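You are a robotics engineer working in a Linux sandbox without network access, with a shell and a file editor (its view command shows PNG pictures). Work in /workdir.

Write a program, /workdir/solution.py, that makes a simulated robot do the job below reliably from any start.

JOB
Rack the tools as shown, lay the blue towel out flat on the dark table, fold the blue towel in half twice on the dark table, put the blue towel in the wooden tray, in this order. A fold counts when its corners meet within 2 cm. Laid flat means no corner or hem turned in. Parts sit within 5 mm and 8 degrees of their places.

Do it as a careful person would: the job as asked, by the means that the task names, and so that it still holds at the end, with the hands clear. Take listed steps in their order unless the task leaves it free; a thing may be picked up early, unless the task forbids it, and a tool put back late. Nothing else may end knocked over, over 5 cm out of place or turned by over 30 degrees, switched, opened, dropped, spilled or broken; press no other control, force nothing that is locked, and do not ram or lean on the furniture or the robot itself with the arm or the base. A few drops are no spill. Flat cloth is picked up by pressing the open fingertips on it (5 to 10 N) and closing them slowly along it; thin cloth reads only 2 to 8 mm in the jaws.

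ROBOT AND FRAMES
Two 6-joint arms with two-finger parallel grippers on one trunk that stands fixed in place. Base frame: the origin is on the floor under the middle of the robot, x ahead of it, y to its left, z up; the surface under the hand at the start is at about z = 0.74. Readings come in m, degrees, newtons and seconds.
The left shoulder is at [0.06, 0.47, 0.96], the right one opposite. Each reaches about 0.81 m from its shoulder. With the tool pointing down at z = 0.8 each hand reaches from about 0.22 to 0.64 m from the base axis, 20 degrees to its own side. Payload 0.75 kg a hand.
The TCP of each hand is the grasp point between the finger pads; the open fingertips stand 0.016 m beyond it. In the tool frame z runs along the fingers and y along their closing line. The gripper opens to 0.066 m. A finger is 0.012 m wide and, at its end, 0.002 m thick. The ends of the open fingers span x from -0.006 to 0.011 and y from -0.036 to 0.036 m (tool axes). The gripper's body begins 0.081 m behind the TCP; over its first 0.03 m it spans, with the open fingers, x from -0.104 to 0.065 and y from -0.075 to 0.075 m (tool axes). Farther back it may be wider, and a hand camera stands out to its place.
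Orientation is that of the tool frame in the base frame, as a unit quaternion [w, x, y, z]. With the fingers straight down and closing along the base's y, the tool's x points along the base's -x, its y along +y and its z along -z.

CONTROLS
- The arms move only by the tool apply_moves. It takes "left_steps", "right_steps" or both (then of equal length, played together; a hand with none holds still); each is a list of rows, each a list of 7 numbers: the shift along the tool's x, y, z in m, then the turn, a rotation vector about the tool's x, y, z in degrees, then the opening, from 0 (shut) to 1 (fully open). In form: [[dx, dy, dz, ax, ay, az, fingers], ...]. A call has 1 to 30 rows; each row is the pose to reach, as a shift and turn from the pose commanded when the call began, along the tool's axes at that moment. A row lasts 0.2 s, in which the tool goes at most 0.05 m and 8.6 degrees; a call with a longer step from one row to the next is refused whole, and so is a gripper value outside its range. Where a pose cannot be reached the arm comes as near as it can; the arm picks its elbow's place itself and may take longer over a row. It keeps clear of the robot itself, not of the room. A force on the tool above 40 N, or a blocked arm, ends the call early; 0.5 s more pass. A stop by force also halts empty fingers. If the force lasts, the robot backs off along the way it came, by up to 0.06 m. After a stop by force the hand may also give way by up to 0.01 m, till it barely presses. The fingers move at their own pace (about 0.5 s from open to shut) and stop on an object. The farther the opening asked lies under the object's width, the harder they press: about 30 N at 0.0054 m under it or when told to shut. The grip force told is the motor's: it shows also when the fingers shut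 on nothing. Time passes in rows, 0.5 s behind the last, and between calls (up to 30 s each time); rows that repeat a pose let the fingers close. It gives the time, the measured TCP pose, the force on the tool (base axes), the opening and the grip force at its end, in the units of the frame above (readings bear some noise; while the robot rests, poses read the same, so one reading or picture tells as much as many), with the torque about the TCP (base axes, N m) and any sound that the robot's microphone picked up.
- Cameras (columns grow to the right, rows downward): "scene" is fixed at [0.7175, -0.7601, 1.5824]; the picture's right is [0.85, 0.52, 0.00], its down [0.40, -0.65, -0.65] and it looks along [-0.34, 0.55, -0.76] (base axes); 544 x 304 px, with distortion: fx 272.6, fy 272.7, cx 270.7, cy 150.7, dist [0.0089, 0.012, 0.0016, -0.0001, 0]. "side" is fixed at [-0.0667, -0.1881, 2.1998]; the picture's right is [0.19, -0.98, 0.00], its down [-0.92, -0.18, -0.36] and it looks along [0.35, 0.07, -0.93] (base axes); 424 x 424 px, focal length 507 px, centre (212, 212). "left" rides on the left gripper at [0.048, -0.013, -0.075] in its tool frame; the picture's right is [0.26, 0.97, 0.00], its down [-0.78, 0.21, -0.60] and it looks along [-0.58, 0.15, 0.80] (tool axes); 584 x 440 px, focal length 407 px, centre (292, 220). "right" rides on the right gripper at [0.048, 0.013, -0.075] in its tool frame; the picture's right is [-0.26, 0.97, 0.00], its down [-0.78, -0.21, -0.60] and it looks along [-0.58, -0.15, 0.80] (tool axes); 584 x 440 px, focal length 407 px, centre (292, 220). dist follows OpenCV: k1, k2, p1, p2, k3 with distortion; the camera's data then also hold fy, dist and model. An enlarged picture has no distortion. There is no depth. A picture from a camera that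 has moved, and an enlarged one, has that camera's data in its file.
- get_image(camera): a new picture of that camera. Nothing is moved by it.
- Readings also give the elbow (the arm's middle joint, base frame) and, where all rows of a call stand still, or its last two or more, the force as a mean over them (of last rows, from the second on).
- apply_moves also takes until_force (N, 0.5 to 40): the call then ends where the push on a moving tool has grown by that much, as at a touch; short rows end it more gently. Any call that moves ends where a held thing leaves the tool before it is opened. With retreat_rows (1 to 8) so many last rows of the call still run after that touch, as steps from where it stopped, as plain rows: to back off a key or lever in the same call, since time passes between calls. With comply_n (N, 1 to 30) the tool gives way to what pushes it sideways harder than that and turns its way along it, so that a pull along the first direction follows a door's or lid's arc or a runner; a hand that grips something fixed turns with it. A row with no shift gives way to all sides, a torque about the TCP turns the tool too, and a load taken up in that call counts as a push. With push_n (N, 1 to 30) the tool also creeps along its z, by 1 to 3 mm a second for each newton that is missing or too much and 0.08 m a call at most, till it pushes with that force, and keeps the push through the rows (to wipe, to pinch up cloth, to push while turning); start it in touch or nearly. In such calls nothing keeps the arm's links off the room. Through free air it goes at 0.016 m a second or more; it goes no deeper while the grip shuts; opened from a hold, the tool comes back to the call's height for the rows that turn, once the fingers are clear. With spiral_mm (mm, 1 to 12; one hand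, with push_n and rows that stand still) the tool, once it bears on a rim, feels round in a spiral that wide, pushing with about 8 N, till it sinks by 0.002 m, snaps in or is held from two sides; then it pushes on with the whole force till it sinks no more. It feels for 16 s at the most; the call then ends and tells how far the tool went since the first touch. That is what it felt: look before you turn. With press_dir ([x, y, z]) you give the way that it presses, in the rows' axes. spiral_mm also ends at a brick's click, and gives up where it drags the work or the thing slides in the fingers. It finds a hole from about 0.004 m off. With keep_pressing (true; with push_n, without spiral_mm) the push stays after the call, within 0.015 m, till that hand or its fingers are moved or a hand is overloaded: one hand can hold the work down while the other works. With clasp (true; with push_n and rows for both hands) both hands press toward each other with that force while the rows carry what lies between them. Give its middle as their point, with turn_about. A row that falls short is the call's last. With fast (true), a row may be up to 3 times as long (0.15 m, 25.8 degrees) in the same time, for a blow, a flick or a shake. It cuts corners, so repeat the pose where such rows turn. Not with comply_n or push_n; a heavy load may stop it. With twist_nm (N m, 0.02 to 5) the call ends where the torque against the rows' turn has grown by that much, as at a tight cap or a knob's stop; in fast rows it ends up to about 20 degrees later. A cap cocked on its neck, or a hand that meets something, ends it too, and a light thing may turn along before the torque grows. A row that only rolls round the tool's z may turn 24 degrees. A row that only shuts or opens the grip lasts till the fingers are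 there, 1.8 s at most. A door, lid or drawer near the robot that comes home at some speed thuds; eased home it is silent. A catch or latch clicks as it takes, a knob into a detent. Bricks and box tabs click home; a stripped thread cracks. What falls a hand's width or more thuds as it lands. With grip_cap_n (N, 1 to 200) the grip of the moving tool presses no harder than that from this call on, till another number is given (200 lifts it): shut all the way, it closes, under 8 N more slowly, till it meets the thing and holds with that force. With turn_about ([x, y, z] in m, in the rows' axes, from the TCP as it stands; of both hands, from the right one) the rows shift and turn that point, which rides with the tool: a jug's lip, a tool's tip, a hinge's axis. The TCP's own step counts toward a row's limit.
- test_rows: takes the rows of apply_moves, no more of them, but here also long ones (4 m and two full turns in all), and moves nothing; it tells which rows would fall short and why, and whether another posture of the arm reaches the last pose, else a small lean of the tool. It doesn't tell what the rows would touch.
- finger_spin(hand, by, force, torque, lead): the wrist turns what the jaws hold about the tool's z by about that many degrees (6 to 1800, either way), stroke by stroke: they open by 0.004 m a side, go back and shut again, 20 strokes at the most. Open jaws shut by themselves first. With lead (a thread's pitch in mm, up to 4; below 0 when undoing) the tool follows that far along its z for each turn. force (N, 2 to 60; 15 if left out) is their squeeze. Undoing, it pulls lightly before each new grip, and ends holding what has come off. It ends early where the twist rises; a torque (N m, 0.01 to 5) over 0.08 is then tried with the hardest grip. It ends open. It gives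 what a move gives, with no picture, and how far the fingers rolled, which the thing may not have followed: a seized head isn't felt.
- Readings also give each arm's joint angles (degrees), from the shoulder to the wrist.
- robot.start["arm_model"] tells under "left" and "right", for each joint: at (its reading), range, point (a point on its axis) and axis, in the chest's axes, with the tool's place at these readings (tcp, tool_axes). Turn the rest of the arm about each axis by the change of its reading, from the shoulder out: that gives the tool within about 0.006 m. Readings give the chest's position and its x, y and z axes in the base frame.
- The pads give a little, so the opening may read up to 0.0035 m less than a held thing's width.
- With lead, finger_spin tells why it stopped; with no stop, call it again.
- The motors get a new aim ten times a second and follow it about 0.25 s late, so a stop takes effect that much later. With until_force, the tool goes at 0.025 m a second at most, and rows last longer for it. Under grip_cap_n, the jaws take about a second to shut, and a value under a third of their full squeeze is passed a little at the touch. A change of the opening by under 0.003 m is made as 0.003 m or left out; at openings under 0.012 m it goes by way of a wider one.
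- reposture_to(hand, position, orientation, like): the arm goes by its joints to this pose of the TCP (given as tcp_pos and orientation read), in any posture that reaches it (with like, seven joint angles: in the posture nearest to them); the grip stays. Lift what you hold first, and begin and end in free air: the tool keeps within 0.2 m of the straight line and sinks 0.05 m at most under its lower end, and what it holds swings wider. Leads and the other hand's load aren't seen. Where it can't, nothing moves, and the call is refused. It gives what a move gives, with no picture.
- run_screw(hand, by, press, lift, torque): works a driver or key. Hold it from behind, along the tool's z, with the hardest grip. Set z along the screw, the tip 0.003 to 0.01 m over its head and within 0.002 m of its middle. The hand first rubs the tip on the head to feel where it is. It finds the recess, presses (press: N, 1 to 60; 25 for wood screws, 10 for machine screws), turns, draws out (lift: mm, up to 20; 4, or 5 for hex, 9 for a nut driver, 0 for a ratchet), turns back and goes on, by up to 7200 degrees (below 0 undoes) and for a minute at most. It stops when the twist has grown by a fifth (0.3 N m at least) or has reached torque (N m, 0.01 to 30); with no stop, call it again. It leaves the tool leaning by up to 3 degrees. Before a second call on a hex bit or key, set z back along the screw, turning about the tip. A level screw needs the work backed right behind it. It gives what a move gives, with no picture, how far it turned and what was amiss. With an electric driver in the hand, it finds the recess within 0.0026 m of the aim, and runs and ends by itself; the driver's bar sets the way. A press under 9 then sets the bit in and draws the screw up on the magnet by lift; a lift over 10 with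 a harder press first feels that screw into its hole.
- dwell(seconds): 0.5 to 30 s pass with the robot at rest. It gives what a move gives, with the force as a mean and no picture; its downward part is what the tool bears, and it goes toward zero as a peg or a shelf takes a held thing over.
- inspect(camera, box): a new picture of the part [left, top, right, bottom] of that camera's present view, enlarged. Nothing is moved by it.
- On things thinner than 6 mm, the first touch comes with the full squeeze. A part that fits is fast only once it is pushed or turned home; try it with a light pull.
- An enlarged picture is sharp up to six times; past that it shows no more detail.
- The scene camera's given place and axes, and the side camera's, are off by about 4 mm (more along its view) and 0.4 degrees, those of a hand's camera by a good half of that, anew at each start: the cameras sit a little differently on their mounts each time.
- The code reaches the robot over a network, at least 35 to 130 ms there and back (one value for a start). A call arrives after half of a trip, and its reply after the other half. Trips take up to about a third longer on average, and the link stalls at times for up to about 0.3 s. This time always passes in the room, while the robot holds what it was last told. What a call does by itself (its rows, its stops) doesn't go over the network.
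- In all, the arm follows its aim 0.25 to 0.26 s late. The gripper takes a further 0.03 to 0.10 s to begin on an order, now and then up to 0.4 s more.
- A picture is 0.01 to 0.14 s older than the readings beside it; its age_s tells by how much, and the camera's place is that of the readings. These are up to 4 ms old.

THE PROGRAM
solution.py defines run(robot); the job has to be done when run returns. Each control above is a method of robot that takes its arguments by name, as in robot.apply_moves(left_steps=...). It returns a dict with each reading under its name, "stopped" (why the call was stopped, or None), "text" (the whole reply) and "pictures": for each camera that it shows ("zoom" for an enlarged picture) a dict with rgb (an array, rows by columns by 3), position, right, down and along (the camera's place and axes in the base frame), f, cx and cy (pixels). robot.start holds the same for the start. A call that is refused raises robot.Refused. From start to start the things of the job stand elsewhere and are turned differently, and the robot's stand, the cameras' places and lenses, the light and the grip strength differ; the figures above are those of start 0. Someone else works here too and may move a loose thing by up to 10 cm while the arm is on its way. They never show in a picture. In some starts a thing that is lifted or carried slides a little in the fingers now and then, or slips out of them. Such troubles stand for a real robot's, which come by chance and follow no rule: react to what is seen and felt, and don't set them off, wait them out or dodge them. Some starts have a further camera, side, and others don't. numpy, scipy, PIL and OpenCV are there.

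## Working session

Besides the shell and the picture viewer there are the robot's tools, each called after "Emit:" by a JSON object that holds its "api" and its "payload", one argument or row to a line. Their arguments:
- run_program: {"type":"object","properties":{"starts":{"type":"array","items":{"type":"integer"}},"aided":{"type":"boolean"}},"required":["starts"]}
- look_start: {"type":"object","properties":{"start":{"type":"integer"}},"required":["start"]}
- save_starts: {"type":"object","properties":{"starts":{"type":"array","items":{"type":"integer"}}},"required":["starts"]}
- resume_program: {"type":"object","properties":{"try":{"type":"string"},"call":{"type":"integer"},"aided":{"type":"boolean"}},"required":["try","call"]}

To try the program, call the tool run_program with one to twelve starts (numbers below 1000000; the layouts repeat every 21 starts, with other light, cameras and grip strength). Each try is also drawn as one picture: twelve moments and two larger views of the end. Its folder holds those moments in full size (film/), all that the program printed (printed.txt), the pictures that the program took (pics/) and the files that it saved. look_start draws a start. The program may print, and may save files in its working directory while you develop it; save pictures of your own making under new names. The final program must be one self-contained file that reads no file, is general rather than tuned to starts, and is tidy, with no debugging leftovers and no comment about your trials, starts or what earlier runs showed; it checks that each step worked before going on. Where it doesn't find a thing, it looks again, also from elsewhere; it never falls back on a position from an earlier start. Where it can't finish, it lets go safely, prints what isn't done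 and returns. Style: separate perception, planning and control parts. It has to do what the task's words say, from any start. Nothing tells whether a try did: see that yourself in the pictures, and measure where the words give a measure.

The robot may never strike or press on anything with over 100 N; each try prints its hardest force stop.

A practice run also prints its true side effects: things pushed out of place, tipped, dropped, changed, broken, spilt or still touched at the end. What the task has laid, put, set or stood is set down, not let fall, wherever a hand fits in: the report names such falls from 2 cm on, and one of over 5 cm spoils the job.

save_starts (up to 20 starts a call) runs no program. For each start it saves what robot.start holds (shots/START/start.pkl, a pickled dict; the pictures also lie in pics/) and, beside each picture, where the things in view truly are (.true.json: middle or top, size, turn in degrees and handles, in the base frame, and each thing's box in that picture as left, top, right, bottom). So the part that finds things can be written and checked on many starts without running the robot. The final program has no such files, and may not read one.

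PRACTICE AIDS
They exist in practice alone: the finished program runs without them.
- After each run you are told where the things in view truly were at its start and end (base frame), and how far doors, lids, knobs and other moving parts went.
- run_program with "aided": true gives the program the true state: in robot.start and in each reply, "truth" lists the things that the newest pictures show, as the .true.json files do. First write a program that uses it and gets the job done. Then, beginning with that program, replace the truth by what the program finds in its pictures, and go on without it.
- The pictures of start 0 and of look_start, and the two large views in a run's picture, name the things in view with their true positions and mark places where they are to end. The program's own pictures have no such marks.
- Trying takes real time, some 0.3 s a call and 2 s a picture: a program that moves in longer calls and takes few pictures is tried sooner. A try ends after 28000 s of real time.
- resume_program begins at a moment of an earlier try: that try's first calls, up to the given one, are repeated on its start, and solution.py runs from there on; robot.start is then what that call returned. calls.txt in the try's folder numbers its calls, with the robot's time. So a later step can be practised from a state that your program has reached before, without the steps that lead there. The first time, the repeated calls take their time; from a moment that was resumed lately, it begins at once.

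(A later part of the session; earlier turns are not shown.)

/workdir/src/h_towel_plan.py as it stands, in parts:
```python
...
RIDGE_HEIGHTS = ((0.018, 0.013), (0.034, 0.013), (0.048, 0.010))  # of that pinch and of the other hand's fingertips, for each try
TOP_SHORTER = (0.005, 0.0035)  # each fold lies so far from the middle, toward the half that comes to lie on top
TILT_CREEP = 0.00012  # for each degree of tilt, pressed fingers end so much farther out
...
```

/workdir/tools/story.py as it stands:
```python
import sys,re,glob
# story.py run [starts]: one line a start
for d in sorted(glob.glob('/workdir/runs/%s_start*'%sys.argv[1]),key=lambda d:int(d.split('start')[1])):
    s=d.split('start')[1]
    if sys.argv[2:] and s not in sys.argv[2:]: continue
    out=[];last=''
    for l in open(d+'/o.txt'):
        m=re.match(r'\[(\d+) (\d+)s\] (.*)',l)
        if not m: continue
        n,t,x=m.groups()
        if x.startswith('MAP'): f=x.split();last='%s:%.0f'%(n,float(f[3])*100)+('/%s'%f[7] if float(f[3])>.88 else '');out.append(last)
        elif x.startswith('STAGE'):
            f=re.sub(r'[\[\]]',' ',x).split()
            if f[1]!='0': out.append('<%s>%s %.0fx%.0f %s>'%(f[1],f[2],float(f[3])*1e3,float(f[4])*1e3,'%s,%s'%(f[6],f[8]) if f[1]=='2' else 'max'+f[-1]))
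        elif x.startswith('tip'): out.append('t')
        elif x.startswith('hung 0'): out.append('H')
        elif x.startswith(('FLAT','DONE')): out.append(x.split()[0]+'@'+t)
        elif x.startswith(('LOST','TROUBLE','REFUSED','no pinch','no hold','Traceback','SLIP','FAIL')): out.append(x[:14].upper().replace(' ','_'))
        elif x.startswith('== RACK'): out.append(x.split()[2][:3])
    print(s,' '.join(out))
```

```bash
cd /workdir; sed -i 's/TOP_SHORTER = (0.005, 0.0035)/TOP_SHORTER = (0.0055, 0.004)/' src/h_towel_plan.py; tools/build.sh exp/j1.py; cd tools; ONLY="far t+" python csmoke.py 7 2>&1 | cut -c1-200 | tail -2; python rsmoke.py 2 2>&1 | tail -2 | cut -c1-150; cd ..; tools/build.sh exp/j1.py; cat exp/dev3.py | cut -c1-200; df -h /workdir | tail -1
```

```text
7 [ 0.405 -0.055] crowd 0.00 [ 0.48 -0.08] far 54 gap 78 t+ 40 gap 264 []
spoon 396
['lay the towel flat', 'fold it in half', 'fold it in half again', 'put it in the tray']
def plan_pinch(pl,*a,**k):
    c=pinch_choices(pl,*a,**k);return (0,c[0]) if c else None
def tc(robot,k=None):
    c=np.array(robot.truth['blue towel']['own_corners']);return c if k is None else c[k]
def snap(b,h,tag=''):
    b.look(h);note(tag,'w %.4f'%b.arms[h].width,'F',b.arms[h].force.round(0),'tip',(b.arms[h].fingertip*1e3).round(0),corners(b.robot))
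def ramp(b,grips,step=.005,hold=0):
    n=max(int(np.ceil(max(abs(b.arms[h].grip-g) for h,g in grips.items())/step)),1)
    qv=np.outer(np.arange(n+hold)%2,np.eye(6)[5])*0.8
    b.play({h:b.arms[h].command+qv for h in grips},{h:np.append(np.linspace(b.arms[h].grip,g,n+1)[1:],[g]*hold) for h,g in grips.items()})
def down(b,h,place,closing,opening,depth=-.005,slack=10):
    f=plan_pinch(b.planners[h],place,direction(closing),slack=slack,other=False);t=b.models[h].forward(f[1].posture)
    b.travel({h:b.models[h].inverse(raised(t,.06))},hold=1,grips={h:opening},gap=.015)
    for z in (.025,.008,depth): b.settle({h:raised(t,z)})
    return t
def move(b,h,d,speed=.06,**k):
    a=b.arms[h].aim;b.shift({h:Pose(a.p+np.array(d),a.R)},speed,1,**k)
def variant():
    import fcntl
    with open('/workdir/exp/counter','r+') as f:
        fcntl.flock(f,fcntl.LOCK_EX);n=int(f.read() or 0);f.seek(0);f.write(str(n+1));f.truncate()
    note('variant',n);print('variant',n);return n
def remove(b,T,name,to,h='left'):
    t=T[name];c=np.array(t['centre']);b.room.solids.pop(name)
    f=plan_pinch(b.planners[h],c[:2],direction(0.),slack=90.,z=c[2]-.005,other=False);p=b.models[h].forward(f[1].posture)
    b.travel({h:b.models[h].inverse(raised(p,.09))},hold=1,grips={h:.066},gap=.015);b.settle({h:p});b.set_grips({h:0.});b.lift([h],.15)
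    q=Pose(at_height(to,p.p[2]+.01),p.R);b.travel({h:b.models[h].inverse(raised(q,.12))},gap=.01);b.settle({h:q});b.set_grips({h:.066});b.lift([h],.15)
def shove(b,T,name,d,h='left'):
    t=T[name];c=np.array(t['centre']);b.room.solids.pop(name)
    f=plan_pinch(b.planners[h],c[:2],direction(0.),slack=90.,z=t['foot_top_z'][1],other=False);p=b.models[h].forward(f[1].posture)
    b.travel({h:b.models[h].inverse(raised(p,.05))},hold=1,grips={h:.02},gap=.015);b.settle({h:raised(p,.01)});b.settle({h:raised(p,-.006)});move(b,h,d);b.lift([h],.1)
def edge_pinch(b,W,h,edge,way,d=.036,out=.012,L=5.,F=8.,an=1):
    a=b.arms[h];op=d+out
    f=plan_pinch(b.planners[h],edge+(d-op/2)*way,way,slack=0.,other=False);t=b.models[h].forward(f[1].posture);s=f[1].inner;W.inner[h]=s
    t=raised(tool_at(t.p+t.R@FINGERTIP,t.R@turn(0,-s*L)),op/2*abs(np.sin(np.radians(L)))-.002)
    b.travel({h:b.models[h].inverse(raised(t,.035))},hold=1,grips={h:op},gap=.005)
    for z in (.01,-.001): b.settle({h:raised(t,z)})
    b.press([h],F,4);l0=s*np.degrees(np.arcsin(a.pose.R[2,1]));b.look(h)
    W.work_fingers([h],np.append(np.linspace(op,0,9)[1:],[0.]*3),F,an,grip_cap_n=15);b.look(h)
    note('edge %.1f/%.0f'%(a.width*1e3,a.squeeze),'lean %.1f'%l0,'tip',(a.fingertip*1e3).round(),'off %.0f'%((a.fingertip[:2]-edge)@way*1e3),corners(b.robot))
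VAR={}
def spread_of(robot):
    c=tc(robot);return 'D01 %.0f D23 %.0f D03 %.0f D12 %.0f max %.0f'%(*[1e3*length(c[i]-c[j]) for i,j in ((0,1),(2,3),(0,3),(1,2))],1e3*length(c[:,None]-c).max())
def tray_of(T):
    t=T['wooden tray'];return Rectangle(np.array(t['centre'][:2]),turn(2,t['yaw'])[:2,:2].T,0)
NAMES={'stand':'tool stand','shaker':'small shaker','strainer':'strainer top','jigger':'copper jigger','muddler':'walnut muddler','spoon':'short bar spoon','cap':'shaker cap','tray':'wooden tray','lea
def miss(b,h,t,tag=''):
    a=b.arms[h];note('  miss',((a.pose.p-t.p)*1e3).round(1),to_rotvec(a.pose.R@t.R.T).round(1),'F',a.force.round(0),tag)
def told(b,name,pose):
    t=b.robot.truth.get(NAMES[name])
    if not t: return ''
    mid=pose.p+pose.R@(UP*(SHAFT_Z-.001 if name=='spoon' else t['size'][2]/2 if name=='stand' else SHAPES[name].height/2))
    return 'est-true %s tilt %.1f/%s'%(((mid-t['centre'])*1e3).round(1),np.degrees(np.arccos(min(pose.R[2,2],1))),t.get('tilt'))
def seated(b,name):
    T=b.robot.truth;t=T.get(NAMES[name]);s=T.get('tool stand')
    if not(t and s): return ''
    d=(np.array(t['centre'])-s['centre'])@turn(2,s['yaw']);w=HOLES['shaker'][:2] if name in STACK else HOLES[name][:2] if name in HOLES else (0,FORK_Y)
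    return '%s foot %.3f tilt %s%s'%(((d[:2]-w)*1e3).round(1),t['foot_top_z'][0],t.get('tilt'),' yaw %.0f'%wrap(t['yaw']-s['yaw']) if name=='spoon' else '')
def true_wall(b):
    import sys;sys.path.insert(0,'/workdir/tools');from lay import things
    b.room.wall_y=things(int(hashlib_key(None))%21)['dark tableT']['top'][1]+.74
def offset(b,name):
    T=b.robot.truth;t=T.get(NAMES[name]);s=T.get(NAMES[PARTS[name].support])
    if PARTS[name].support=='stand' or not(t and s): return seated(b,name)
    return '%s foot %.3f tilt %s/%s'%(((np.array(t['centre'])-s['centre'])[:2]*1e3).round(1),t['foot_top_z'][0],t.get('tilt'),s.get('tilt'))
def foot_off(b,name):
    T=b.robot.truth;t=T.get(NAMES[name]);s=T.get(NAMES[PARTS[name].support])
    if not(t and s): return ''
    c=np.array(s['centre'])+(turn(2,s['yaw'])@at_height(HOLES[name][:2],0) if name in HOLES else 0)
    return 'TRUE %s tilt %s'%(((np.array(t['centre'])-c)[:2]*1e3).round(1),t.get('tilt'))

def corners_now(W,look=True):
    if look: W.body.look('scene')
    return corners(W.body.robot)
/dev/vda        252G   15G   67G  19% /
```

Emit:
{"api": "run_program", "payload": {
  "starts": [124,125,126,127,128,129,130,131,132,133,134,135],
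  "aided": true
}}

```text
start 124: the program ran to its end; ended at 1250 s after 819 calls; force stops 0; side effects: none; picture: runs/071_start124/film.png
truly, at the start (base frame, m): tool stand middle [0.612, 0.297, 0.766], turned -82.0 degrees; small shaker middle [0.418, 0.058, 0.789], turned -166.0 degrees; copper jigger middle [0.413, 0.189, 0.776], turned 89.0 degrees; walnut muddler middle [0.453, 0.375, 0.816], turned -12.0 degrees; short bar spoon middle [0.336, 0.242, 0.757], turned -100.0 degrees; strainer top middle [0.421, 0.462, 0.764], turned 21.0 degrees; shaker cap middle [0.608, 0.061, 0.751], turned 149.0 degrees; blue towel middle [0.627, -0.467, 0.76], its own corners [[0.645, -0.535, 0.756], [0.731, -0.494, 0.749], [0.706, -0.414, 0.741], [0.531, -0.522, 0.741]], 21% lying open; dark table top [0.63, -0.1, 0.74], turned -90.0 degrees; wooden tray top [0.384, -0.491, 0.746], turned -88.0 degrees; spoon rest middle [0.337, 0.247, 0.748], turned -100.0 degrees; wooden tray middle [0.384, -0.491, 0.755], turned -88.0 degrees
truly, at the end (base frame, m): tool stand middle [0.612, 0.297, 0.766], turned -82.0 degrees; small shaker middle [0.616, 0.36, 0.797], turned -137.0 degrees; copper jigger middle [0.626, 0.286, 0.784], turned -165.0 degrees; walnut muddler middle [0.635, 0.227, 0.824], turned -19.0 degrees; short bar spoon middle [0.577, 0.29, 0.785], turned -83.0 degrees; strainer top middle [0.616, 0.36, 0.862], turned 5.0 degrees; shaker cap middle [0.616, 0.36, 0.884], turned 125.0 degrees; blue towel middle [0.339, -0.063, 0.744], its own corners [[0.267, 0.023, 0.742], [0.276, 0.022, 0.747], [0.276, 0.021, 0.741], [0.269, 0.017, 0.741]], 26% lying open; dark table top [0.63, -0.1, 0.74], turned -90.0 degrees; wooden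 tray top [0.384, -0.491, 0.746], turned -88.0 degrees; wooden tray middle [0.384, -0.491, 0.755], turned -88.0 degrees; spoon rest middle [0.337, 0.247, 0.748], turned -100.0 degrees
wall 3248 cpu 76

start 125: the program ran to its end; ended at 1250 s after 813 calls; force stops 0; side effects: none; picture: runs/071_start125/film.png
truly, at the start (base frame, m): tool stand middle [0.569, 0.347, 0.766], turned -171.0 degrees; small shaker middle [0.508, 0.536, 0.789], turned -36.0 degrees; copper jigger middle [0.378, 0.14, 0.776], turned -75.0 degrees; walnut muddler middle [0.37, 0.255, 0.816], turned -172.0 degrees; short bar spoon middle [0.299, 0.321, 0.757], turned -95.0 degrees; strainer top middle [0.39, 0.436, 0.764], turned -120.0 degrees; shaker cap middle [0.475, 0.107, 0.751], turned -107.0 degrees; blue towel middle [0.619, -0.326, 0.76], its own corners [[0.639, -0.394, 0.744], [0.725, -0.347, 0.741], [0.67, -0.313, 0.788], [0.501, -0.377, 0.741]], 22% lying open; dark table top [0.63, 0.0, 0.74], turned -90.0 degrees; wooden tray top [0.381, -0.374, 0.746], turned -93.0 degrees; spoon rest middle [0.299, 0.326, 0.748], turned -95.0 degrees; wooden tray middle [0.381, -0.374, 0.755], turned -93.0 degrees
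truly, at the end (base frame, m): tool stand middle [0.569, 0.347, 0.766], turned -171.0 degrees; small shaker middle [0.633, 0.345, 0.797], turned -57.0 degrees; copper jigger middle [0.559, 0.332, 0.784], turned -51.0 degrees; walnut muddler middle [0.5, 0.324, 0.824], turned -155.0 degrees; short bar spoon middle [0.573, 0.386, 0.785], turned -170.0 degrees; strainer top middle [0.633, 0.345, 0.862], turned -128.0 degrees; shaker cap middle [0.633, 0.345, 0.884], turned -59.0 degrees; blue towel middle [0.419, 0.002, 0.741], its own corners [[0.547, 0.194, 0.741], [0.295, 0.169, 0.749], [0.292, -0.189, 0.746], [0.555, -0.178, 0.747]], 100% lying open; dark table top [0.63, 0.0, 0.74], turned -90.0 degrees; wooden tray top [0.381, -0.374, 0.746], turned -93.0 degrees; spoon rest middle [0.299, 0.326, 0.748], turned -95.0 degrees; wooden tray middle [0.381, -0.374, 0.755], turned -93.0 degrees
wall 3111 cpu 76

start 126: the program ran to its end; ended at 1252 s after 844 calls; force stops 0; side effects: bar towel is still touched; picture: runs/071_start126/film.png
truly, at the start (base frame, m): tool stand middle [0.554, 0.269, 0.766], turned 87.0 degrees; small shaker middle [0.391, 0.386, 0.789], turned 84.0 degrees; copper jigger middle [0.427, 0.275, 0.776], turned -155.0 degrees; walnut muddler middle [0.436, 0.089, 0.816], turned 58.0 degrees; short bar spoon middle [0.296, 0.269, 0.757], turned -87.0 degrees; strainer top middle [0.337, 0.116, 0.764], turned -5.0 degrees; shaker cap middle [0.588, 0.047, 0.751], turned -72.0 degrees; blue towel middle [0.646, -0.452, 0.76], its own corners [[0.686, -0.499, 0.745], [0.738, -0.41, 0.745], [0.731, -0.408, 0.767], [0.584, -0.558, 0.741]], 22% lying open; dark table top [0.63, -0.1, 0.74], turned -90.0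 degrees; wooden tray top [0.37, -0.467, 0.746], turned -88.0 degrees; spoon rest middle [0.296, 0.274, 0.748], turned -87.0 degrees; wooden tray middle [0.37, -0.467, 0.755], turned -88.0 degrees
truly, at the end (base frame, m): tool stand middle [0.554, 0.269, 0.766], turned 87.0 degrees; small shaker middle [0.538, 0.21, 0.797], turned 53.0 degrees; copper jigger middle [0.543, 0.281, 0.784], turned 172.0 degrees; walnut muddler middle [0.547, 0.343, 0.824], turned 92.0 degrees; short bar spoon middle [0.59, 0.27, 0.785], turned 87.0 degrees; strainer top middle [0.538, 0.21, 0.862], turned 20.0 degrees; shaker cap middle [0.538, 0.21, 0.884], turned -68.0 degrees; blue towel middle [0.227, -0.097, 0.983], its own corners [[0.243, -0.274, 1.008], [0.188, -0.104, 0.998], [0.242, 0.094, 0.999], [0.263, 0.01, 0.906]], 25% lying open; dark table top [0.63, -0.1, 0.74], turned -90.0 degrees; wooden tray top [0.37, -0.467, 0.746], turned -88.0 degrees; spoon rest middle [0.296, 0.274, 0.748], turned -87.0 degrees; wooden tray middle [0.37, -0.467, 0.755], turned -88.0 degrees
wall 3329 cpu 76

start 127: the program ran to its end; ended at 1252 s after 864 calls; force stops 0; side effects: none; picture: runs/071_start127/film.png
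truly, at the start (base frame, m): tool stand middle [0.597, 0.238, 0.766], turned -95.0 degrees; small shaker middle [0.542, 0.439, 0.789], turned 4.0 degrees; copper jigger middle [0.417, 0.097, 0.776], turned 162.0 degrees; walnut muddler middle [0.329, 0.444, 0.816], turned 22.0 degrees; short bar spoon middle [0.408, 0.368, 0.757], turned -69.0 degrees; strainer top middle [0.471, 0.566, 0.764], turned 148.0 degrees; shaker cap middle [0.344, 0.166, 0.751], turned -66.0 degrees; blue towel middle [0.663, -0.335, 0.762], its own corners [[0.661, -0.398, 0.741], [0.769, -0.374, 0.741], [0.738, -0.318, 0.799], [0.545, -0.372, 0.741]], 21% lying open; dark table top [0.63, 0.0, 0.74], turned -90.0 degrees; wooden tray top [0.383, -0.362, 0.746], turned -92.0 degrees; wooden tray middle [0.383, -0.362, 0.755], turned -92.0 degrees; spoon rest middle [0.406, 0.372, 0.748], turned -69.0 degrees
truly, at the end (base frame, m): tool stand middle [0.6, 0.236, 0.766], turned -93.0 degrees; small shaker middle [0.617, 0.296, 0.797], turned -6.0 degrees; copper jigger middle [0.613, 0.224, 0.784], turned -119.0 degrees; walnut muddler middle [0.619, 0.166, 0.825], turned 6.0 degrees; short bar spoon middle [0.566, 0.235, 0.785], turned -93.0 degrees; strainer top middle [0.617, 0.296, 0.862], turned 108.0 degrees; shaker cap middle [0.617, 0.296, 0.884], turned -39.0 degrees; blue towel middle [0.395, 0.013, 0.742], its own corners [[0.261, 0.196, 0.746], [0.525, 0.185, 0.748], [0.532, -0.104, 0.742], [0.256, -0.103, 0.741]], 89% lying open; dark table top [0.63, 0.0, 0.74], turned -90.0 degrees; wooden tray top [0.383, -0.362, 0.746], turned -92.0 degrees; spoon rest middle [0.406, 0.372, 0.748], turned -69.0 degrees; wooden tray middle [0.383, -0.362, 0.755], turned -92.0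 degrees; leaflet middle [0.824, 0.369, 0.873], turned -101.0 degrees
wall 3376 cpu 77

start 128: the program ran to its end; ended at 1251 s after 857 calls; force stops 0; side effects: bar towel is still touched; picture: runs/071_start128/film.png
truly, at the start (base frame, m): tool stand middle [0.589, 0.249, 0.766], turned -113.0 degrees; small shaker middle [0.44, 0.304, 0.789], turned 135.0 degrees; copper jigger middle [0.466, 0.459, 0.776], turned -173.0 degrees; walnut muddler middle [0.35, 0.191, 0.816], turned -20.0 degrees; short bar spoon middle [0.299, 0.247, 0.757], turned -93.0 degrees; strainer top middle [0.508, 0.047, 0.764], turned 6.0 degrees; shaker cap middle [0.437, 0.157, 0.751], turned 110.0 degrees; blue towel middle [0.65, -0.391, 0.762], its own corners [[0.666, -0.456, 0.746], [0.742, -0.375, 0.741], [0.663, -0.345, 0.794], [0.563, -0.472, 0.741]], 20% lying open; dark table top [0.63, -0.1, 0.74], turned -90.0 degrees; wooden tray top [0.381, -0.457, 0.746], turned -86.0 degrees; spoon rest middle [0.299, 0.252, 0.748], turned -93.0 degrees; wooden tray middle [0.381, -0.457, 0.755], turned -86.0 degrees
truly, at the end (base frame, m): tool stand middle [0.589, 0.249, 0.766], turned -113.0 degrees; small shaker middle [0.626, 0.301, 0.797], turned 134.0 degrees; copper jigger middle [0.596, 0.233, 0.784], turned -149.0 degrees; walnut muddler middle [0.571, 0.177, 0.824], turned -6.0 degrees; short bar spoon middle [0.555, 0.261, 0.785], turned -114.0 degrees; strainer top middle [0.626, 0.301, 0.862], turned 34.0 degrees; shaker cap middle [0.626, 0.301, 0.884], turned -148.0 degrees; blue towel middle [0.2, -0.066, 0.802], its own corners [[0.181, 0.002, 0.723], [0.181, 0.003, 0.728], [0.199, 0.009, 0.727], [0.206, -0.001, 0.72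]], 7% lying open; dark table top [0.63, -0.1, 0.74], turned -90.0 degrees; wooden tray top [0.381, -0.457, 0.746], turned -86.0 degrees; spoon rest middle [0.299, 0.252, 0.748], turned -93.0 degrees; wooden tray middle [0.381, -0.457, 0.755], turned -86.0 degrees
wall 3516 cpu 78

start 129: the program ran to its end; ended at 1251 s after 813 calls; force stops 0; side effects: bar towel is still touched; picture: runs/071_start129/film.png
truly, at the start (base frame, m): tool stand middle [0.592, 0.385, 0.766], turned 63.0 degrees; small shaker middle [0.447, 0.499, 0.789], turned -90.0 degrees; copper jigger middle [0.331, 0.458, 0.776], turned 70.0 degrees; walnut muddler middle [0.49, 0.093, 0.816], turned -84.0 degrees; short bar spoon middle [0.294, 0.304, 0.757], turned -95.0 degrees; strainer top middle [0.418, 0.227, 0.764], turned -158.0 degrees; shaker cap middle [0.595, 0.125, 0.751], turned -136.0 degrees; blue towel middle [0.661, -0.282, 0.76], its own corners [[0.667, -0.359, 0.741], [0.762, -0.33, 0.741], [0.739, -0.266, 0.749], [0.557, -0.324, 0.741]], 20% lying open; dark table top [0.63, 0.0, 0.74], turned -90.0 degrees; wooden tray top [0.368, -0.265, 0.746], turned -91.0 degrees; wooden tray middle [0.368, -0.265, 0.755], turned -91.0 degrees; spoon rest middle [0.295, 0.309, 0.748], turned -95.0 degrees
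truly, at the end (base frame, m): tool stand middle [0.592, 0.385, 0.766], turned 63.0 degrees; small shaker middle [0.552, 0.337, 0.797], turned -114.0 degrees; copper jigger middle [0.587, 0.402, 0.784], turned -17.0 degrees; walnut muddler middle [0.615, 0.455, 0.824], turned -44.0 degrees; short bar spoon middle [0.629, 0.374, 0.785], turned 63.0 degrees; strainer top middle [0.552, 0.337, 0.862], turned -144.0 degrees; shaker cap middle [0.552, 0.337, 0.884], turned -135.0 degrees; blue towel middle [0.483, 0.041, 0.747], its own corners [[0.351, -0.091, 0.742], [0.54, -0.119, 0.741], [0.425, 0.179, 0.742], [0.494, 0.244, 0.741]], 49% lying open; dark table top [0.63, 0.0, 0.74], turned -90.0 degrees; wooden tray top [0.368, -0.265, 0.746], turned -91.0 degrees; wooden tray middle [0.368, -0.265, 0.755], turned -91.0 degrees; spoon rest middle [0.295, 0.309, 0.748], turned -95.0 degrees; leaflet middle [0.829, 0.329, 0.873], turned -91.0 degrees
wall 2982 cpu 113

start 130: the program ran to its end; ended at 944 s after 644 calls; force stops 0; side effects: none; picture: runs/071_start130/film.png
truly, at the start (base frame, m): tool stand middle [0.583, 0.441, 0.766], turned 70.0 degrees; small shaker middle [0.453, 0.499, 0.789], turned -90.0 degrees; copper jigger middle [0.37, 0.49, 0.776], turned -103.0 degrees; walnut muddler middle [0.312, 0.558, 0.816], turned -27.0 degrees; short bar spoon middle [0.292, 0.31, 0.757], turned -90.0 degrees; strainer top middle [0.447, 0.381, 0.764], turned 92.0 degrees; shaker cap middle [0.551, 0.163, 0.751], turned 43.0 degrees; blue towel middle [0.629, -0.228, 0.762], its own corners [[0.642, -0.298, 0.748], [0.732, -0.254, 0.741], [0.711, -0.175, 0.741], [0.541, -0.28, 0.741]], 20% lying open; dark table top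 [0.63, 0.05, 0.74], turned -90.0 degrees; wooden tray top [0.367, -0.27, 0.746], turned -90.0 degrees; spoon rest middle [0.292, 0.315, 0.748], turned -90.0 degrees; wooden tray middle [0.367, -0.27, 0.755], turned -90.0 degrees
truly, at the end (base frame, m): tool stand middle [0.583, 0.441, 0.766], turned 70.0 degrees; small shaker middle [0.549, 0.386, 0.797], turned -105.0 degrees; copper jigger middle [0.577, 0.456, 0.784], turned -179.0 degrees; walnut muddler middle [0.596, 0.513, 0.824], turned -40.0 degrees; short bar spoon middle [0.619, 0.43, 0.785], turned 70.0 degrees; strainer top middle [0.549, 0.386, 0.862], turned 94.0 degrees; shaker cap middle [0.549, 0.386, 0.884], turned 61.0 degrees; blue towel middle [0.371, -0.283, 0.75], its own corners [[0.314, -0.186, 0.751], [0.321, -0.186, 0.75], [0.32, -0.186, 0.748], [0.323, -0.189, 0.747]], 27% lying open; dark table top [0.63, 0.05, 0.74], turned -90.0 degrees; wooden tray top [0.367, -0.27, 0.746], turned -90.0 degrees; wooden tray middle [0.367, -0.27, 0.755], turned -90.0 degrees; spoon rest middle [0.292, 0.315, 0.748], turned -90.0 degrees
[]
wall 2474 cpu 67

start 131: the program ran to its end; ended at 1252 s after 867 calls; force stops 0; side effects: none; picture: runs/071_start131/film.png
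truly, at the start (base frame, m): tool stand middle [0.597, 0.318, 0.766], turned -91.0 degrees; small shaker middle [0.485, 0.576, 0.789], turned 4.0 degrees; copper jigger middle [0.478, 0.213, 0.776], turned 84.0 degrees; walnut muddler middle [0.361, 0.4, 0.816], turned -65.0 degrees; short bar spoon middle [0.304, 0.413, 0.757], turned -87.0 degrees; strainer top middle [0.469, 0.411, 0.764], turned 60.0 degrees; shaker cap middle [0.407, 0.491, 0.751], turned 174.0 degrees; blue towel middle [0.644, -0.284, 0.76], its own corners [[0.679, -0.314, 0.741], [0.74, -0.245, 0.741], [0.662, -0.233, 0.786], [0.547, -0.405, 0.742]], 23% lying open; dark table top [0.63, 0.0, 0.74], turned -90.0 degrees; wooden tray top [0.386, -0.382, 0.746], turned -87.0 degrees; spoon rest middle [0.304, 0.418, 0.748], turned -87.0 degrees; wooden tray middle [0.386, -0.382, 0.755], turned -87.0 degrees
truly, at the end (base frame, m): tool stand middle [0.597, 0.318, 0.766], turned -91.0 degrees; small shaker middle [0.613, 0.38, 0.797], turned -11.0 degrees; copper jigger middle [0.61, 0.306, 0.784], turned 157.0 degrees; walnut muddler middle [0.608, 0.246, 0.824], turned -75.0 degrees; short bar spoon middle [0.563, 0.319, 0.785], turned -92.0 degrees; strainer top middle [0.613, 0.38, 0.862], turned 74.0 degrees; shaker cap middle [0.613, 0.38, 0.884], turned -157.0 degrees; blue towel middle [0.439, -0.035, 0.746], its own corners [[0.293, -0.199, 0.742], [0.479, -0.198, 0.743], [0.483, 0.147, 0.765], [0.418, 0.138, 0.741]], 63% lying open; dark table top [0.63, 0.0, 0.74], turned -90.0 degrees; wooden tray top [0.386, -0.382, 0.746], turned -87.0 degrees; spoon rest middle [0.304, 0.418, 0.748], turned -87.0 degrees; wooden tray middle [0.386, -0.382, 0.755], turned -87.0 degrees
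wall 3229 cpu 77

start 132: the program ran to its end; ended at 1255 s after 830 calls; force stops 0; side effects: none; picture: runs/071_start132/film.png
truly, at the start (base frame, m): tool stand middle [0.548, 0.449, 0.766], turned -37.0 degrees; small shaker middle [0.34, 0.134, 0.789], turned 9.0 degrees; copper jigger middle [0.376, 0.296, 0.776], turned -117.0 degrees; walnut muddler middle [0.578, 0.233, 0.816], turned -9.0 degrees; short bar spoon middle [0.293, 0.348, 0.757], turned -83.0 degrees; strainer top middle [0.378, 0.486, 0.764], turned 89.0 degrees; shaker cap middle [0.497, 0.305, 0.751], turned 70.0 degrees; blue towel middle [0.646, -0.291, 0.761], its own corners [[0.653, -0.365, 0.742], [0.754, -0.325, 0.741], [0.73, -0.298, 0.756], [0.537, -0.333, 0.741]], 20% lying open; dark table top [0.63, 0.0, 0.74], turned -90.0 degrees; wooden tray top [0.381, -0.311, 0.746], turned -94.0 degrees; spoon rest middle [0.293, 0.353, 0.748], turned -83.0 degrees; wooden tray middle [0.381, -0.311, 0.755], turned -94.0 degrees
truly, at the end (base frame, m): tool stand middle [0.548, 0.449, 0.766], turned -37.0 degrees; small shaker middle [0.505, 0.494, 0.797], turned 61.0 degrees; copper jigger middle [0.565, 0.452, 0.784], turned -123.0 degrees; walnut muddler middle [0.612, 0.416, 0.824], turned 7.0 degrees; short bar spoon middle [0.528, 0.419, 0.785], turned -36.0 degrees; strainer top middle [0.505, 0.494, 0.862], turned 90.0 degrees; shaker cap middle [0.505, 0.494, 0.884], turned 77.0 degrees; blue towel middle [0.637, -0.178, 0.757], its own corners [[0.51, -0.189, 0.741], [0.528, -0.154, 0.741], [0.559, -0.109, 0.744], [0.621, -0.239, 0.741]], 27% lying open; dark table top [0.63, 0.0, 0.74], turned -90.0 degrees; wooden tray top [0.381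, -0.311, 0.746], turned -94.0 degrees; wooden tray middle [0.381, -0.311, 0.755], turned -94.0 degrees; spoon rest middle [0.293, 0.353, 0.748], turned -83.0 degrees
wall 3273 cpu 78

start 133: the program ran to its end; ended at 1250 s after 897 calls; force stops 0; side effects: none; picture: runs/071_start133/film.png
truly, at the start (base frame, m): tool stand middle [0.589, 0.232, 0.766], turned 106.0 degrees; small shaker middle [0.436, 0.151, 0.789], turned -167.0 degrees; copper jigger middle [0.566, 0.514, 0.776], turned 152.0 degrees; walnut muddler middle [0.513, 0.417, 0.816], turned 57.0 degrees; short bar spoon middle [0.293, 0.318, 0.757], turned -91.0 degrees; strainer top middle [0.452, 0.247, 0.764], turned -67.0 degrees; shaker cap middle [0.357, 0.331, 0.751], turned 112.0 degrees; blue towel middle [0.653, -0.302, 0.76], its own corners [[0.707, -0.349, 0.742], [0.746, -0.25, 0.752], [0.662, -0.241, 0.781], [0.595, -0.405, 0.741]], 19% lying open; dark table top [0.63, 0.0, 0.74], turned -90.0 degrees; wooden tray top [0.38, -0.399, 0.746], turned -94.0 degrees; spoon rest middle [0.293, 0.323, 0.748], turned -91.0 degrees; wooden tray middle [0.38, -0.399, 0.755], turned -94.0 degrees
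truly, at the end (base frame, m): tool stand middle [0.589, 0.232, 0.766], turned 106.0 degrees; small shaker middle [0.596, 0.168, 0.797], turned -165.0 degrees; copper jigger middle [0.574, 0.241, 0.784], turned 108.0 degrees; walnut muddler middle [0.556, 0.296, 0.824], turned 42.0 degrees; short bar spoon middle [0.625, 0.243, 0.785], turned 106.0 degrees; strainer top middle [0.596, 0.168, 0.862], turned -163.0 degrees; shaker cap middle [0.596, 0.168, 0.884], turned -167.0 degrees; blue towel middle [0.501, -0.124, 0.754], its own corners [[0.567, -0.026, 0.757], [0.337, -0.105, 0.761], [0.537, -0.163, 0.741], [0.63, -0.22, 0.741]], 43% lying open; dark table top [0.63, 0.0, 0.74], turned -90.0 degrees; wooden tray top [0.38, -0.399, 0.746], turned -94.0 degrees; wooden tray middle [0.38, -0.399, 0.755], turned -94.0 degrees; spoon rest middle [0.293, 0.323, 0.748], turned -91.0 degrees
wall 2895 cpu 77

start 134: the program ran to its end; ended at 988 s after 709 calls; force stops 0; side effects: none; picture: runs/071_start134/film.png
truly, at the start (base frame, m): tool stand middle [0.573, 0.449, 0.766], turned -131.0 degrees; small shaker middle [0.384, 0.411, 0.789], turned 2.0 degrees; copper jigger middle [0.453, 0.283, 0.776], turned -82.0 degrees; walnut muddler middle [0.438, 0.063, 0.816], turned -98.0 degrees; short bar spoon middle [0.29, 0.284, 0.757], turned -87.0 degrees; strainer top middle [0.522, 0.154, 0.764], turned -88.0 degrees; shaker cap middle [0.647, 0.135, 0.751], turned 115.0 degrees; blue towel middle [0.624, -0.3, 0.757], its own corners [[0.633, -0.351, 0.741], [0.745, -0.325, 0.748], [0.681, -0.332, 0.785], [0.526, -0.334, 0.741]], 25% lying open; dark table top [0.63, 0.0, 0.74], turned -90.0 degrees; wooden tray top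 [0.385, -0.335, 0.746], turned -87.0 degrees; spoon rest middle [0.29, 0.289, 0.748], turned -87.0 degrees; wooden tray middle [0.385, -0.335, 0.755], turned -87.0 degrees
truly, at the end (base frame, m): tool stand middle [0.573, 0.449, 0.766], turned -131.0 degrees; small shaker middle [0.624, 0.488, 0.797], turned 7.0 degrees; copper jigger middle [0.575, 0.432, 0.784], turned -43.0 degrees; walnut muddler middle [0.534, 0.385, 0.824], turned -65.0 degrees; short bar spoon middle [0.545, 0.471, 0.785], turned -131.0 degrees; strainer top middle [0.624, 0.488, 0.862], turned -45.0 degrees; shaker cap middle [0.624, 0.488, 0.884], turned 143.0 degrees; blue towel middle [0.383, -0.341, 0.75], its own corners [[0.311, -0.258, 0.753], [0.324, -0.25, 0.753], [0.32, -0.251, 0.749], [0.319, -0.253, 0.747]], 26% lying open; dark table top [0.63, 0.0, 0.74], turned -90.0 degrees; wooden tray top [0.385, -0.335, 0.746], turned -87.0 degrees; wooden tray middle [0.385, -0.335, 0.755], turned -87.0 degrees; spoon rest middle [0.29, 0.289, 0.748], turned -87.0 degrees
[]
wall 2441 cpu 70

start 135: the program ran to its end; ended at 1250 s after 867 calls; force stops 0; side effects: bar towel is still touched; picture: runs/071_start135/film.png
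truly, at the start (base frame, m): tool stand middle [0.594, 0.215, 0.766], turned -107.0 degrees; small shaker middle [0.544, 0.421, 0.789], turned 145.0 degrees; copper jigger middle [0.365, 0.193, 0.776], turned 9.0 degrees; walnut muddler middle [0.461, 0.314, 0.816], turned -104.0 degrees; short bar spoon middle [0.296, 0.205, 0.757], turned -82.0 degrees; strainer top middle [0.457, 0.226, 0.764], turned -102.0 degrees; shaker cap middle [0.336, -0.023, 0.751], turned 153.0 degrees; blue towel middle [0.634, -0.429, 0.76], its own corners [[0.648, -0.495, 0.742], [0.737, -0.445, 0.741], [0.675, -0.381, 0.802], [0.505, -0.492, 0.741]], 22% lying open; dark table top [0.63, -0.1, 0.74], turned -90.0 degrees; wooden tray top [0.381, -0.477, 0.746], turned -86.0 degrees; wooden tray middle [0.381, -0.477, 0.755], turned -86.0 degrees
truly, at the end (base frame, m): tool stand middle [0.594, 0.215, 0.766], turned -107.0 degrees; small shaker middle [0.625, 0.271, 0.797], turned 136.0 degrees; copper jigger middle [0.603, 0.199, 0.784], turned 79.0 degrees; walnut muddler middle [0.583, 0.144, 0.824], turned -115.0 degrees; short bar spoon middle [0.561, 0.224, 0.785], turned -107.0 degrees; strainer top middle [0.625, 0.271, 0.862], turned -134.0 degrees; shaker cap middle [0.625, 0.271, 0.884], turned -161.0 degrees; blue towel middle [0.427, -0.122, 0.742], its own corners [[0.279, 0.051, 0.741], [0.545, 0.065, 0.741], [0.571, -0.303, 0.741], [0.311, -0.313, 0.741]], 97% lying open; dark table top [0.63, -0.1, 0.74], turned -90.0 degrees; wooden tray top [0.381, -0.477, 0.746], turned -86.0 degrees; spoon rest middle [0.295, 0.209, 0.748], turned -82.0 degrees; wooden tray middle [0.381, -0.477, 0.755], turned -86.0 degrees
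wall 2801 cpu 77
```

```bash
cd /workdir; python tools/story.py 071 | sed 's/sha str cap jig mud spo/R/' | cut -c1-900
```

```text
124 sha str cap SLIP_~~~~~~~~~ cap jig mud spo 280:20 306:23 t t t 396:42 H 431:33 H 464:32 t t 537:85 H 584:98/0.89 FLAT@899 617:49 <2>2 378x144 6,6> 659:26 <3>3 200x146 max10> 687:26 <3>3 204x148 max10> 715:25 <3>3 202x147 max10> 740:26 <3>3 200x151 max10> 764:25 <3>3 200x146 max10> 788:26 <3>3 203x151 max10> 818:26 <3>3 204x148 max10>
125 sha str SLIP_~~~~~~~~~ str SLIP_~~~~~~~~~ str cap jig mud spo 286:21 t t t 370:60 H 418:87 434:89/4.85 H 480:98/1.17 H 526:100/1.27 H 572:100/1.11 H 618:100/1.29 t 680:46 H 727:90/3.88 H 772:94/3.45 H
126 sha SLIP_~~~~~~~~~ R 259:23 t 306:61 t t 385:45 H 433:98/0.83 FLAT@624 473:95/1.20 <1>0 384x272 max462> H 522:99/0.57 FLAT@760 555:50 <2>2 376x153 4,8> 597:26 <3>3 201x154 max9> 625:26 <3>3 202x147 max10> 651:26 <3>3 199x148 max12> 677:26 <3>3 202x146 max12> 704:26 <3>3 202x147 max12> 732:26 <3>3 200x148 max12> 762:25 <3>3 194x153 max15> 789:24 <3>3 190x146 max19> t t
127 R 276:22 t 322:58 H 369:90/2.73 385:89/2.38 H 432:99/0.71 FLAT@574 465:50 <2>2 378x150 7,3> 505:26 <3>3 200x150 max16> 538:26 <3>3 201x145 max17> 564:26 <3>3 202x145 max16> 590:26 <3>3 201x145 max15> 622:25 <3>3 195x142 max16> 652:25 <3>3 199x142 max23> 682:26 <3>0 198x147 max31> t t 751:47 H 788:54 H 824:58 H
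128 sha SLIP_~~~~~~~~~ R 298:19 t t 366:61 H 413:98/0.68 FLAT@551 438:95/1.13 <1>0 379x272 max454> H 485:98/0.62 FLAT@659 510:95/1.13 <1>0 380x272 max454> 525:98/0.62 FLAT@710 559:49 <2>2 378x143 9,4> 618:28 <3>0 218x169 max80> t t t 704:58 H 750:98/1.30 H 796:98/0.55 FLAT@1156 829:50 <2>2 380x144 11,4>
129 sha str cap SLIP_~~~~~~~~~ cap jig mud spo TROUBLE_THE_SP FAIL_SPOON_THE 299:20 t t 362:58 H 411:98/0.87 FLAT@611 438:95/1.32 <1>0 381x279 max450> 456:98/0.64 FLAT@683 481:91/1.96 <1>0 378x273 max443> 499:98/0.77 FLAT@742 LOST 525:84 <2>0 383x247 234,211> H 573:99/0.62 FLAT@853 601:96/0.97 <1>1 380x276 max455> 630:96/1.06 <1>0 380x276 max455> 648:99/0.64 FLAT@962 682:50 <2>2 380x149 11,3> 736:28 <3>0 203x163 max27> t t t
130 R 256:18 t t t 342:60 H 388:86 404:86 H 450:87 H 496:98/0.45 FLAT@717 536:50 <2>2 380x153 4,6> 575:26 <3>3 200x147 max16> 602:26 <3>3 203x146 max17> 641:25 <4>4 190x143 max10> DONE@942
131 sha SLIP_~~~~~~~~~ R 300:23 t 346:35 H 384:49 H 432:90/2.28 H 478:99/0.82 FLAT@640 511:50 <2>2 378x146 3,22> 560:26 <3>3 201x151 max25> 588:26 <3>3 201x150 max25> 613:26 <3>3 201x151 max26> 640:26 <3>3 201x150 max26> 668:26 <3>3 198x146 max26> 695:26 <3>3 206x144 max26> 721:26 <3>3 207x145 max26> 747:26 <3>3 206x144 max25> t t t 835:52 H
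132 R 248:20 t 296:56 H 342:85 358:86 H 405:87 H 453:87 t 508:57 H 554:97/2.86 H 600:99/0.62 FLAT@864 628:98/0.64 <1>1 381x278 max460> 654:98/0.72 <1>1 382x279 max460> 680:96/1.72 <1>0 384x284 max453> 696:99/0.75 FLAT@1005 729:49 <2>2 384x154 18,9> 770:26 <3>0 201x149 max38> t t t
133 sha str str str cap jig mud spo 534:18 LOST 553:21 t t t 638:57 t 684:56 H 732:89/2.45 748:89/2.35 H 794:89/2.43 810:89/2.42 H 857:81 874:81 t
134 sha SLIP_~~~~~~~~~ R 332:24 t 377:52 H 424:79 H 472:85 488:86 H 535:100/0.52 FLAT@726 561:96/0.79 <1>1 382x274 max459> 587:96/0.93 <1>1 384x273 max458> 620:50 <2>2 383x153 4,9> 668:26 <3>3 206x144 max30> 706:25 <4>4 192x142 max15> DONE@986
135 sha str SLIP_~~~~~~~~~ str cap jig mud spo 359:21 t 408:57 H 455:86 H 501:96/1.05 517:96/1.08 H 563:99/0.76 FLAT@758 603:96/0.88 <1>1 381x275 max461> 627:96/1.00 <1>0 382x275 max461> 643:98/0.89 FLAT@881 671:96/0.96 <1>1 383x276 max461> 699:96/0.98 <1>1 382x276 max461> 725:96/1.00 <1>0 384x275 max460> H 771:99/0.78 FLAT@1089 795:96/0.95 <1>1 383x275 max458> 821:94/1.27 <1>0 383x274 max457> 837:98/0.94 FLAT@1195 863:94/1.25 <1>0 382x273 max459>
```

```bash
cd /workdir; for s in $(seq 124 135); do echo == $s; grep -E "finger|scooped|packet edge|layer|STAGE [34]" runs/071_start$s/o.txt | cut -c1-150 | sed -E 's/\[[ 0-9-]+ 7[0-9][0-9]\]//g' | awk '{if ($3=="finger") print $1,$2,$3,$4; else print}' | tr '\n' ';' | cut -c1-1500; echo; done
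```

```text
== 124
[659 1023s] layer 0.009;[659 1023s] STAGE 3 3 [0.2    0.1461] D01 10 D23 9 D03 6 D12 6 max 10;[664 1032s] packet edge [ 0.4821 -0.0843] -0.0025954586267471318 11;[678 1048s] finger 1.1;[687 1064s] layer 0.011;[687 1064s] STAGE 3 3 [0.2036 0.1479] D01 10 D23 8 D03 7 D12 6 max 10;[692 1073s] packet edge [ 0.4741 -0.0763] -0.0029453118145465855 11;[706 1088s] finger 1.3;[715 1104s] layer 0.010;[715 1104s] STAGE 3 3 [0.2024 0.1468] D01 10 D23 9 D03 7 D12 6 max 10;[720 1113s] packet edge [ 0.4659 -0.0913] -0.0035000000894069676 11;[734 1129s] finger 0.8;[740 1137s] layer 0.009;[740 1137s] STAGE 3 3 [0.2003 0.1506] D01 10 D23 8 D03 5 D12 6 max 10;[744 1146s] packet edge [ 0.4577 -0.0696] -0.00256249912083149 11;[758 1161s] finger 1.4;[764 1170s] layer 0.011;[764 1170s] STAGE 3 3 [0.1995 0.1457] D01 10 D23 9 D03 5 D12 6 max 10;[768 1179s] packet edge [ 0.4465 -0.0816] -0.0008066394180059437 11;[782 1194s] finger 1.4;[788 1202s] layer 0.014;[788 1202s] STAGE 3 3 [0.2034 0.1506] D01 10 D23 8 D03 5 D12 6 max 10;[792 1211s] packet edge [ 0.4373 -0.0927] 0.0007509770989418026 11;[806 1226s] finger 1.1;[818 1246s] layer 0.015;[818 1246s] STAGE 3 3 [0.2045 0.1479] D01 10 D23 8 D03 6 D12 6 max 10;

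== 125

== 126
[597 882s] layer 0.010;[597 882s] STAGE 3 3 [0.2006 0.1542] D01 8 D23 5 D03 6 D12 2 max 9;[602 892s] packet edge [ 0.4774 -0.0976] -0.000398437008261681 11;[616 907s] finger 3.1;[618 909s] finger 2.7;[620 911s] scooped 0.0105 20.4     open 0.25 D01 8 D23 10 D03 7 D12 2 max 10;[625 918s] layer 0.013;[625 918s] STAGE 3 3 [0.2018 0.1469] D01 8 D23 10 D03 6 D12 2 max 10;[629 927s] packet edge [ 0.4668 -0.0867] -0.0009999987483024601 11;[643 942s] finger 2.9;[645 944s] finger 2.5;[651 952s] layer 0.012;[651 952s] STAGE 3 3 [0.1988 0.1476] D01 9 D23 11 D03 7 D12 2 max 12;[655 962s] packet edge [ 0.4459 -0.0981] 0.0008269059658050533 11;[669 977s] finger 3.3;[671 978s] finger 2.5;[677 987s] layer 0.017;[677 987s] STAGE 3 3 [0.202  0.1463] D01 9 D23 11 D03 7 D12 2 max 12;[681 996s] packet edge [ 0.435  -0.0739] -0.0015156236290931706 11;[695 1012s] finger 1.2;[704 1027s] layer 0.016;[704 1027s] STAGE 3 3 [0.2019 0.1473] D01 9 D23 12 D03 7 D12 2 max 12;[709 1036s] packet edge [ 0.43   -0.0852] -0.0012656249850988392 11;[723 1051s] finger 0.9;[732 1066s] layer 0.013;[732 1066s] STAGE 3 3 [0.1996 0.1479] D01 9 D23 11 D03 7 D12 2 max 12;[737 1075s] packet edge [ 0.4252 -0.0928] 0.0004218756407499309 11;[751 1090s] finger 3.5;[753 1092s] finger 2.3;[762 1107s] layer 0.012;[762 1107s] STAGE 3 3 [0.1945 0.1529] D01 8 D23 14 D03 9 D12 2 max 15;[767 1116s] packet edge [ 0.4143 -0.0776] -4.1014030575752675e-05 11;[781 1131s] finger 3.6;[783 1133s] finger 2.1;[789 1141s] layer 0.018;[789 1141s]

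== 127
[505 692s] layer 0.012;[505 692s] STAGE 3 3 [0.1997 0.1499] D01 7 D23 11 D03 14 D12 6 max 16;[509 698s] packet edge [ 0.4818 -0.0863] -0.0022802729904651646 11;[523 713s] finger 3.3;[525 715s] finger 3.5;[527 717s] scooped 0.0117 18.1     open 0.25 D01 9 D23 12 D03 10 D12 6 max 17;[538 736s] layer 0.012;[538 736s] STAGE 3 3 [0.2007 0.1448] D01 9 D23 12 D03 10 D12 6 max 17;[542 742s] packet edge [ 0.4644 -0.0815] 0.0004687509685754772 11;[556 758s] finger 0.9;[564 769s] layer 0.013;[564 769s] STAGE 3 3 [0.2023 0.1453] D01 9 D23 11 D03 9 D12 5 max 16;[568 776s] packet edge [ 0.46  -0.099] 0.004049317464232444 11;[582 791s] finger 1.1;[590 801s] layer 0.013;[590 801s] STAGE 3 3 [0.2011 0.1454] D01 9 D23 10 D03 9 D12 6 max 15;[594 810s] packet edge [ 0.4548 -0.0766] 0.000988281816244125 11;[608 826s] finger 3.0;[610 828s] finger 2.5;[622 849s] layer 0.016;[622 849s] STAGE 3 3 [0.1954 0.1419] D01 16 D23 10 D03 8 D12 7 max 16;[626 855s] packet edge [ 0.4409 -0.0888] 0.00260107547044754 11;[640 870s] finger 3.5;[642 872s] finger 2.4;[652 888s] layer 0.032;[652 888s] STAGE 3 3 [0.1994 0.1418] D01 23 D23 10 D03 10 D12 6 max 23;[656 894s] packet edge [ 0.4293 -0.0999] 0.003937501013278961 11;[670 909s] finger 4.6;[672 911s] finger 1.9;[682 926s] layer 0.214;[682 926s] STAGE 3 0 [0.198  0.1466] D01 31 D23 11 D03 18 D12 7 max 31;

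== 128
[618 855s] STAGE 3 0 [0.2182 0.1689] D01 44 D23 16 D03 64 D12 39 max 80;

== 129
[736 1099s] STAGE 3 0 [0.2026 0.1634] D01 12 D23 8 D03 21 D12 19 max 27;

== 130
[575 846s] layer 0.015;[575 846s] STAGE 3 3 [0.2003 0.1468] D01 6 D23 13 D03 16 D12 9 max 16;[579 854s] packet edge [ 0.4786 -0.0297] -0.00024023324251174968 21;[593 869s] finger 1.1;[602 884s] layer 0.014;[602 884s] STAGE 3 3 [0.2027 0.1456] D01 5 D23 13 D03 17 D12 9 max 17;[607 892s] packet edge [ 0.4627 -0.0319] -0.001874998658895493 16;[621 908s] finger 8.8;[623 910s] finger 10.2;[625 912s] scooped 0.0035 24.3     open 0.24 D01 7 D23 13 D03 14 D12 7 max 14;[641 939s] layer 0.012;[643 942s] STAGE 4 4 [0.1896 0.1428] D01 7 D23 4 D03 10 D12 2 max 10;

== 131
[560 777s] layer 0.011;[560 777s] STAGE 3 3 [0.201  0.1511] D01 19 D23 21 D03 25 D12 4 max 25;[565 786s] packet edge [ 0.475  -0.0818] -0.001825439259409905 11;[579 802s] finger 2.6;[588 817s] layer 0.012;[588 817s] STAGE 3 3 [0.2014 0.1504] D01 18 D23 22 D03 25 D12 3 max 25;[593 826s] packet edge [ 0.468  -0.0751] -0.0005820304900407795 11;[607 842s] finger 1.3;[613 850s] layer 0.012;[613 850s] STAGE 3 3 [0.2008 0.1514] D01 20 D23 23 D03 26 D12 4 max 26;[617 858s] packet edge [ 0.4606 -0.0926] 0.0010000015795230861 11;[631 873s] finger 2.3;[640 888s] layer 0.012;[640 888s] STAGE 3 3 [0.2011 0.1498] D01 18 D23 23 D03 26 D12 3 max 26;[645 897s] packet edge [ 0.4557 -0.0714] -0.0012653791159391407 11;[659 912s] finger 1.4;[668 927s] layer 0.012;[668 927s] STAGE 3 3 [0.1976 0.1465] D01 19 D23 23 D03 26 D12 3 max 26;[673 935s] packet edge [ 0.4527 -0.0829] -0.0010937494039535527 11;[687 951s] finger 0.9;[695 962s] layer 0.013;[695 962s] STAGE 3 3 [0.2058 0.144 ] D01 20 D23 23 D03 26 D12 3 max 26;[699 968s] packet edge [ 0.4441 -0.0911] -0.0007890616357326512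 11;[713 984s] finger 1.0;[721 995s] layer 0.015;[721 995s] STAGE 3 3 [0.2067 0.1451] D01 19 D23 23 D03 26 D12 3 max 26;[725 1002s] packet edge [ 0.4403 -0.0765] -0.002039062306284905 11;[739 1017s] finger 1.4;[747 1028s] layer 0.017;[747 1028s] STAGE 3 3 [0.206  0.1438] D01 19 D23 23 D03 25 D12 3 max 25;

== 132
[770 1126s] STAGE 3 0 [0.2011 0.1486] D01 8 D23 38 D03 27 D12 5 max 38;

== 133

== 134
[668 927s] layer 0.013;[668 927s] STAGE 3 3 [0.2059 0.1442] D01 19 D23 14 D03 21 D12 21 max 30;[672 933s] packet edge [ 0.4851 -0.0773] -0.0033359364420175557 13;[686 949s] finger 6.1;[688 951s] finger 4.9;[690 953s] scooped 0.0064 25.7     open 0.24 D01 13 D23 14 D03 10 D12 6 max 18;[706 982s] layer 0.014;[708 986s] STAGE 4 4 [0.1921 0.1416] D01 15 D23 3 D03 11 D12 6 max 15;

== 135
```

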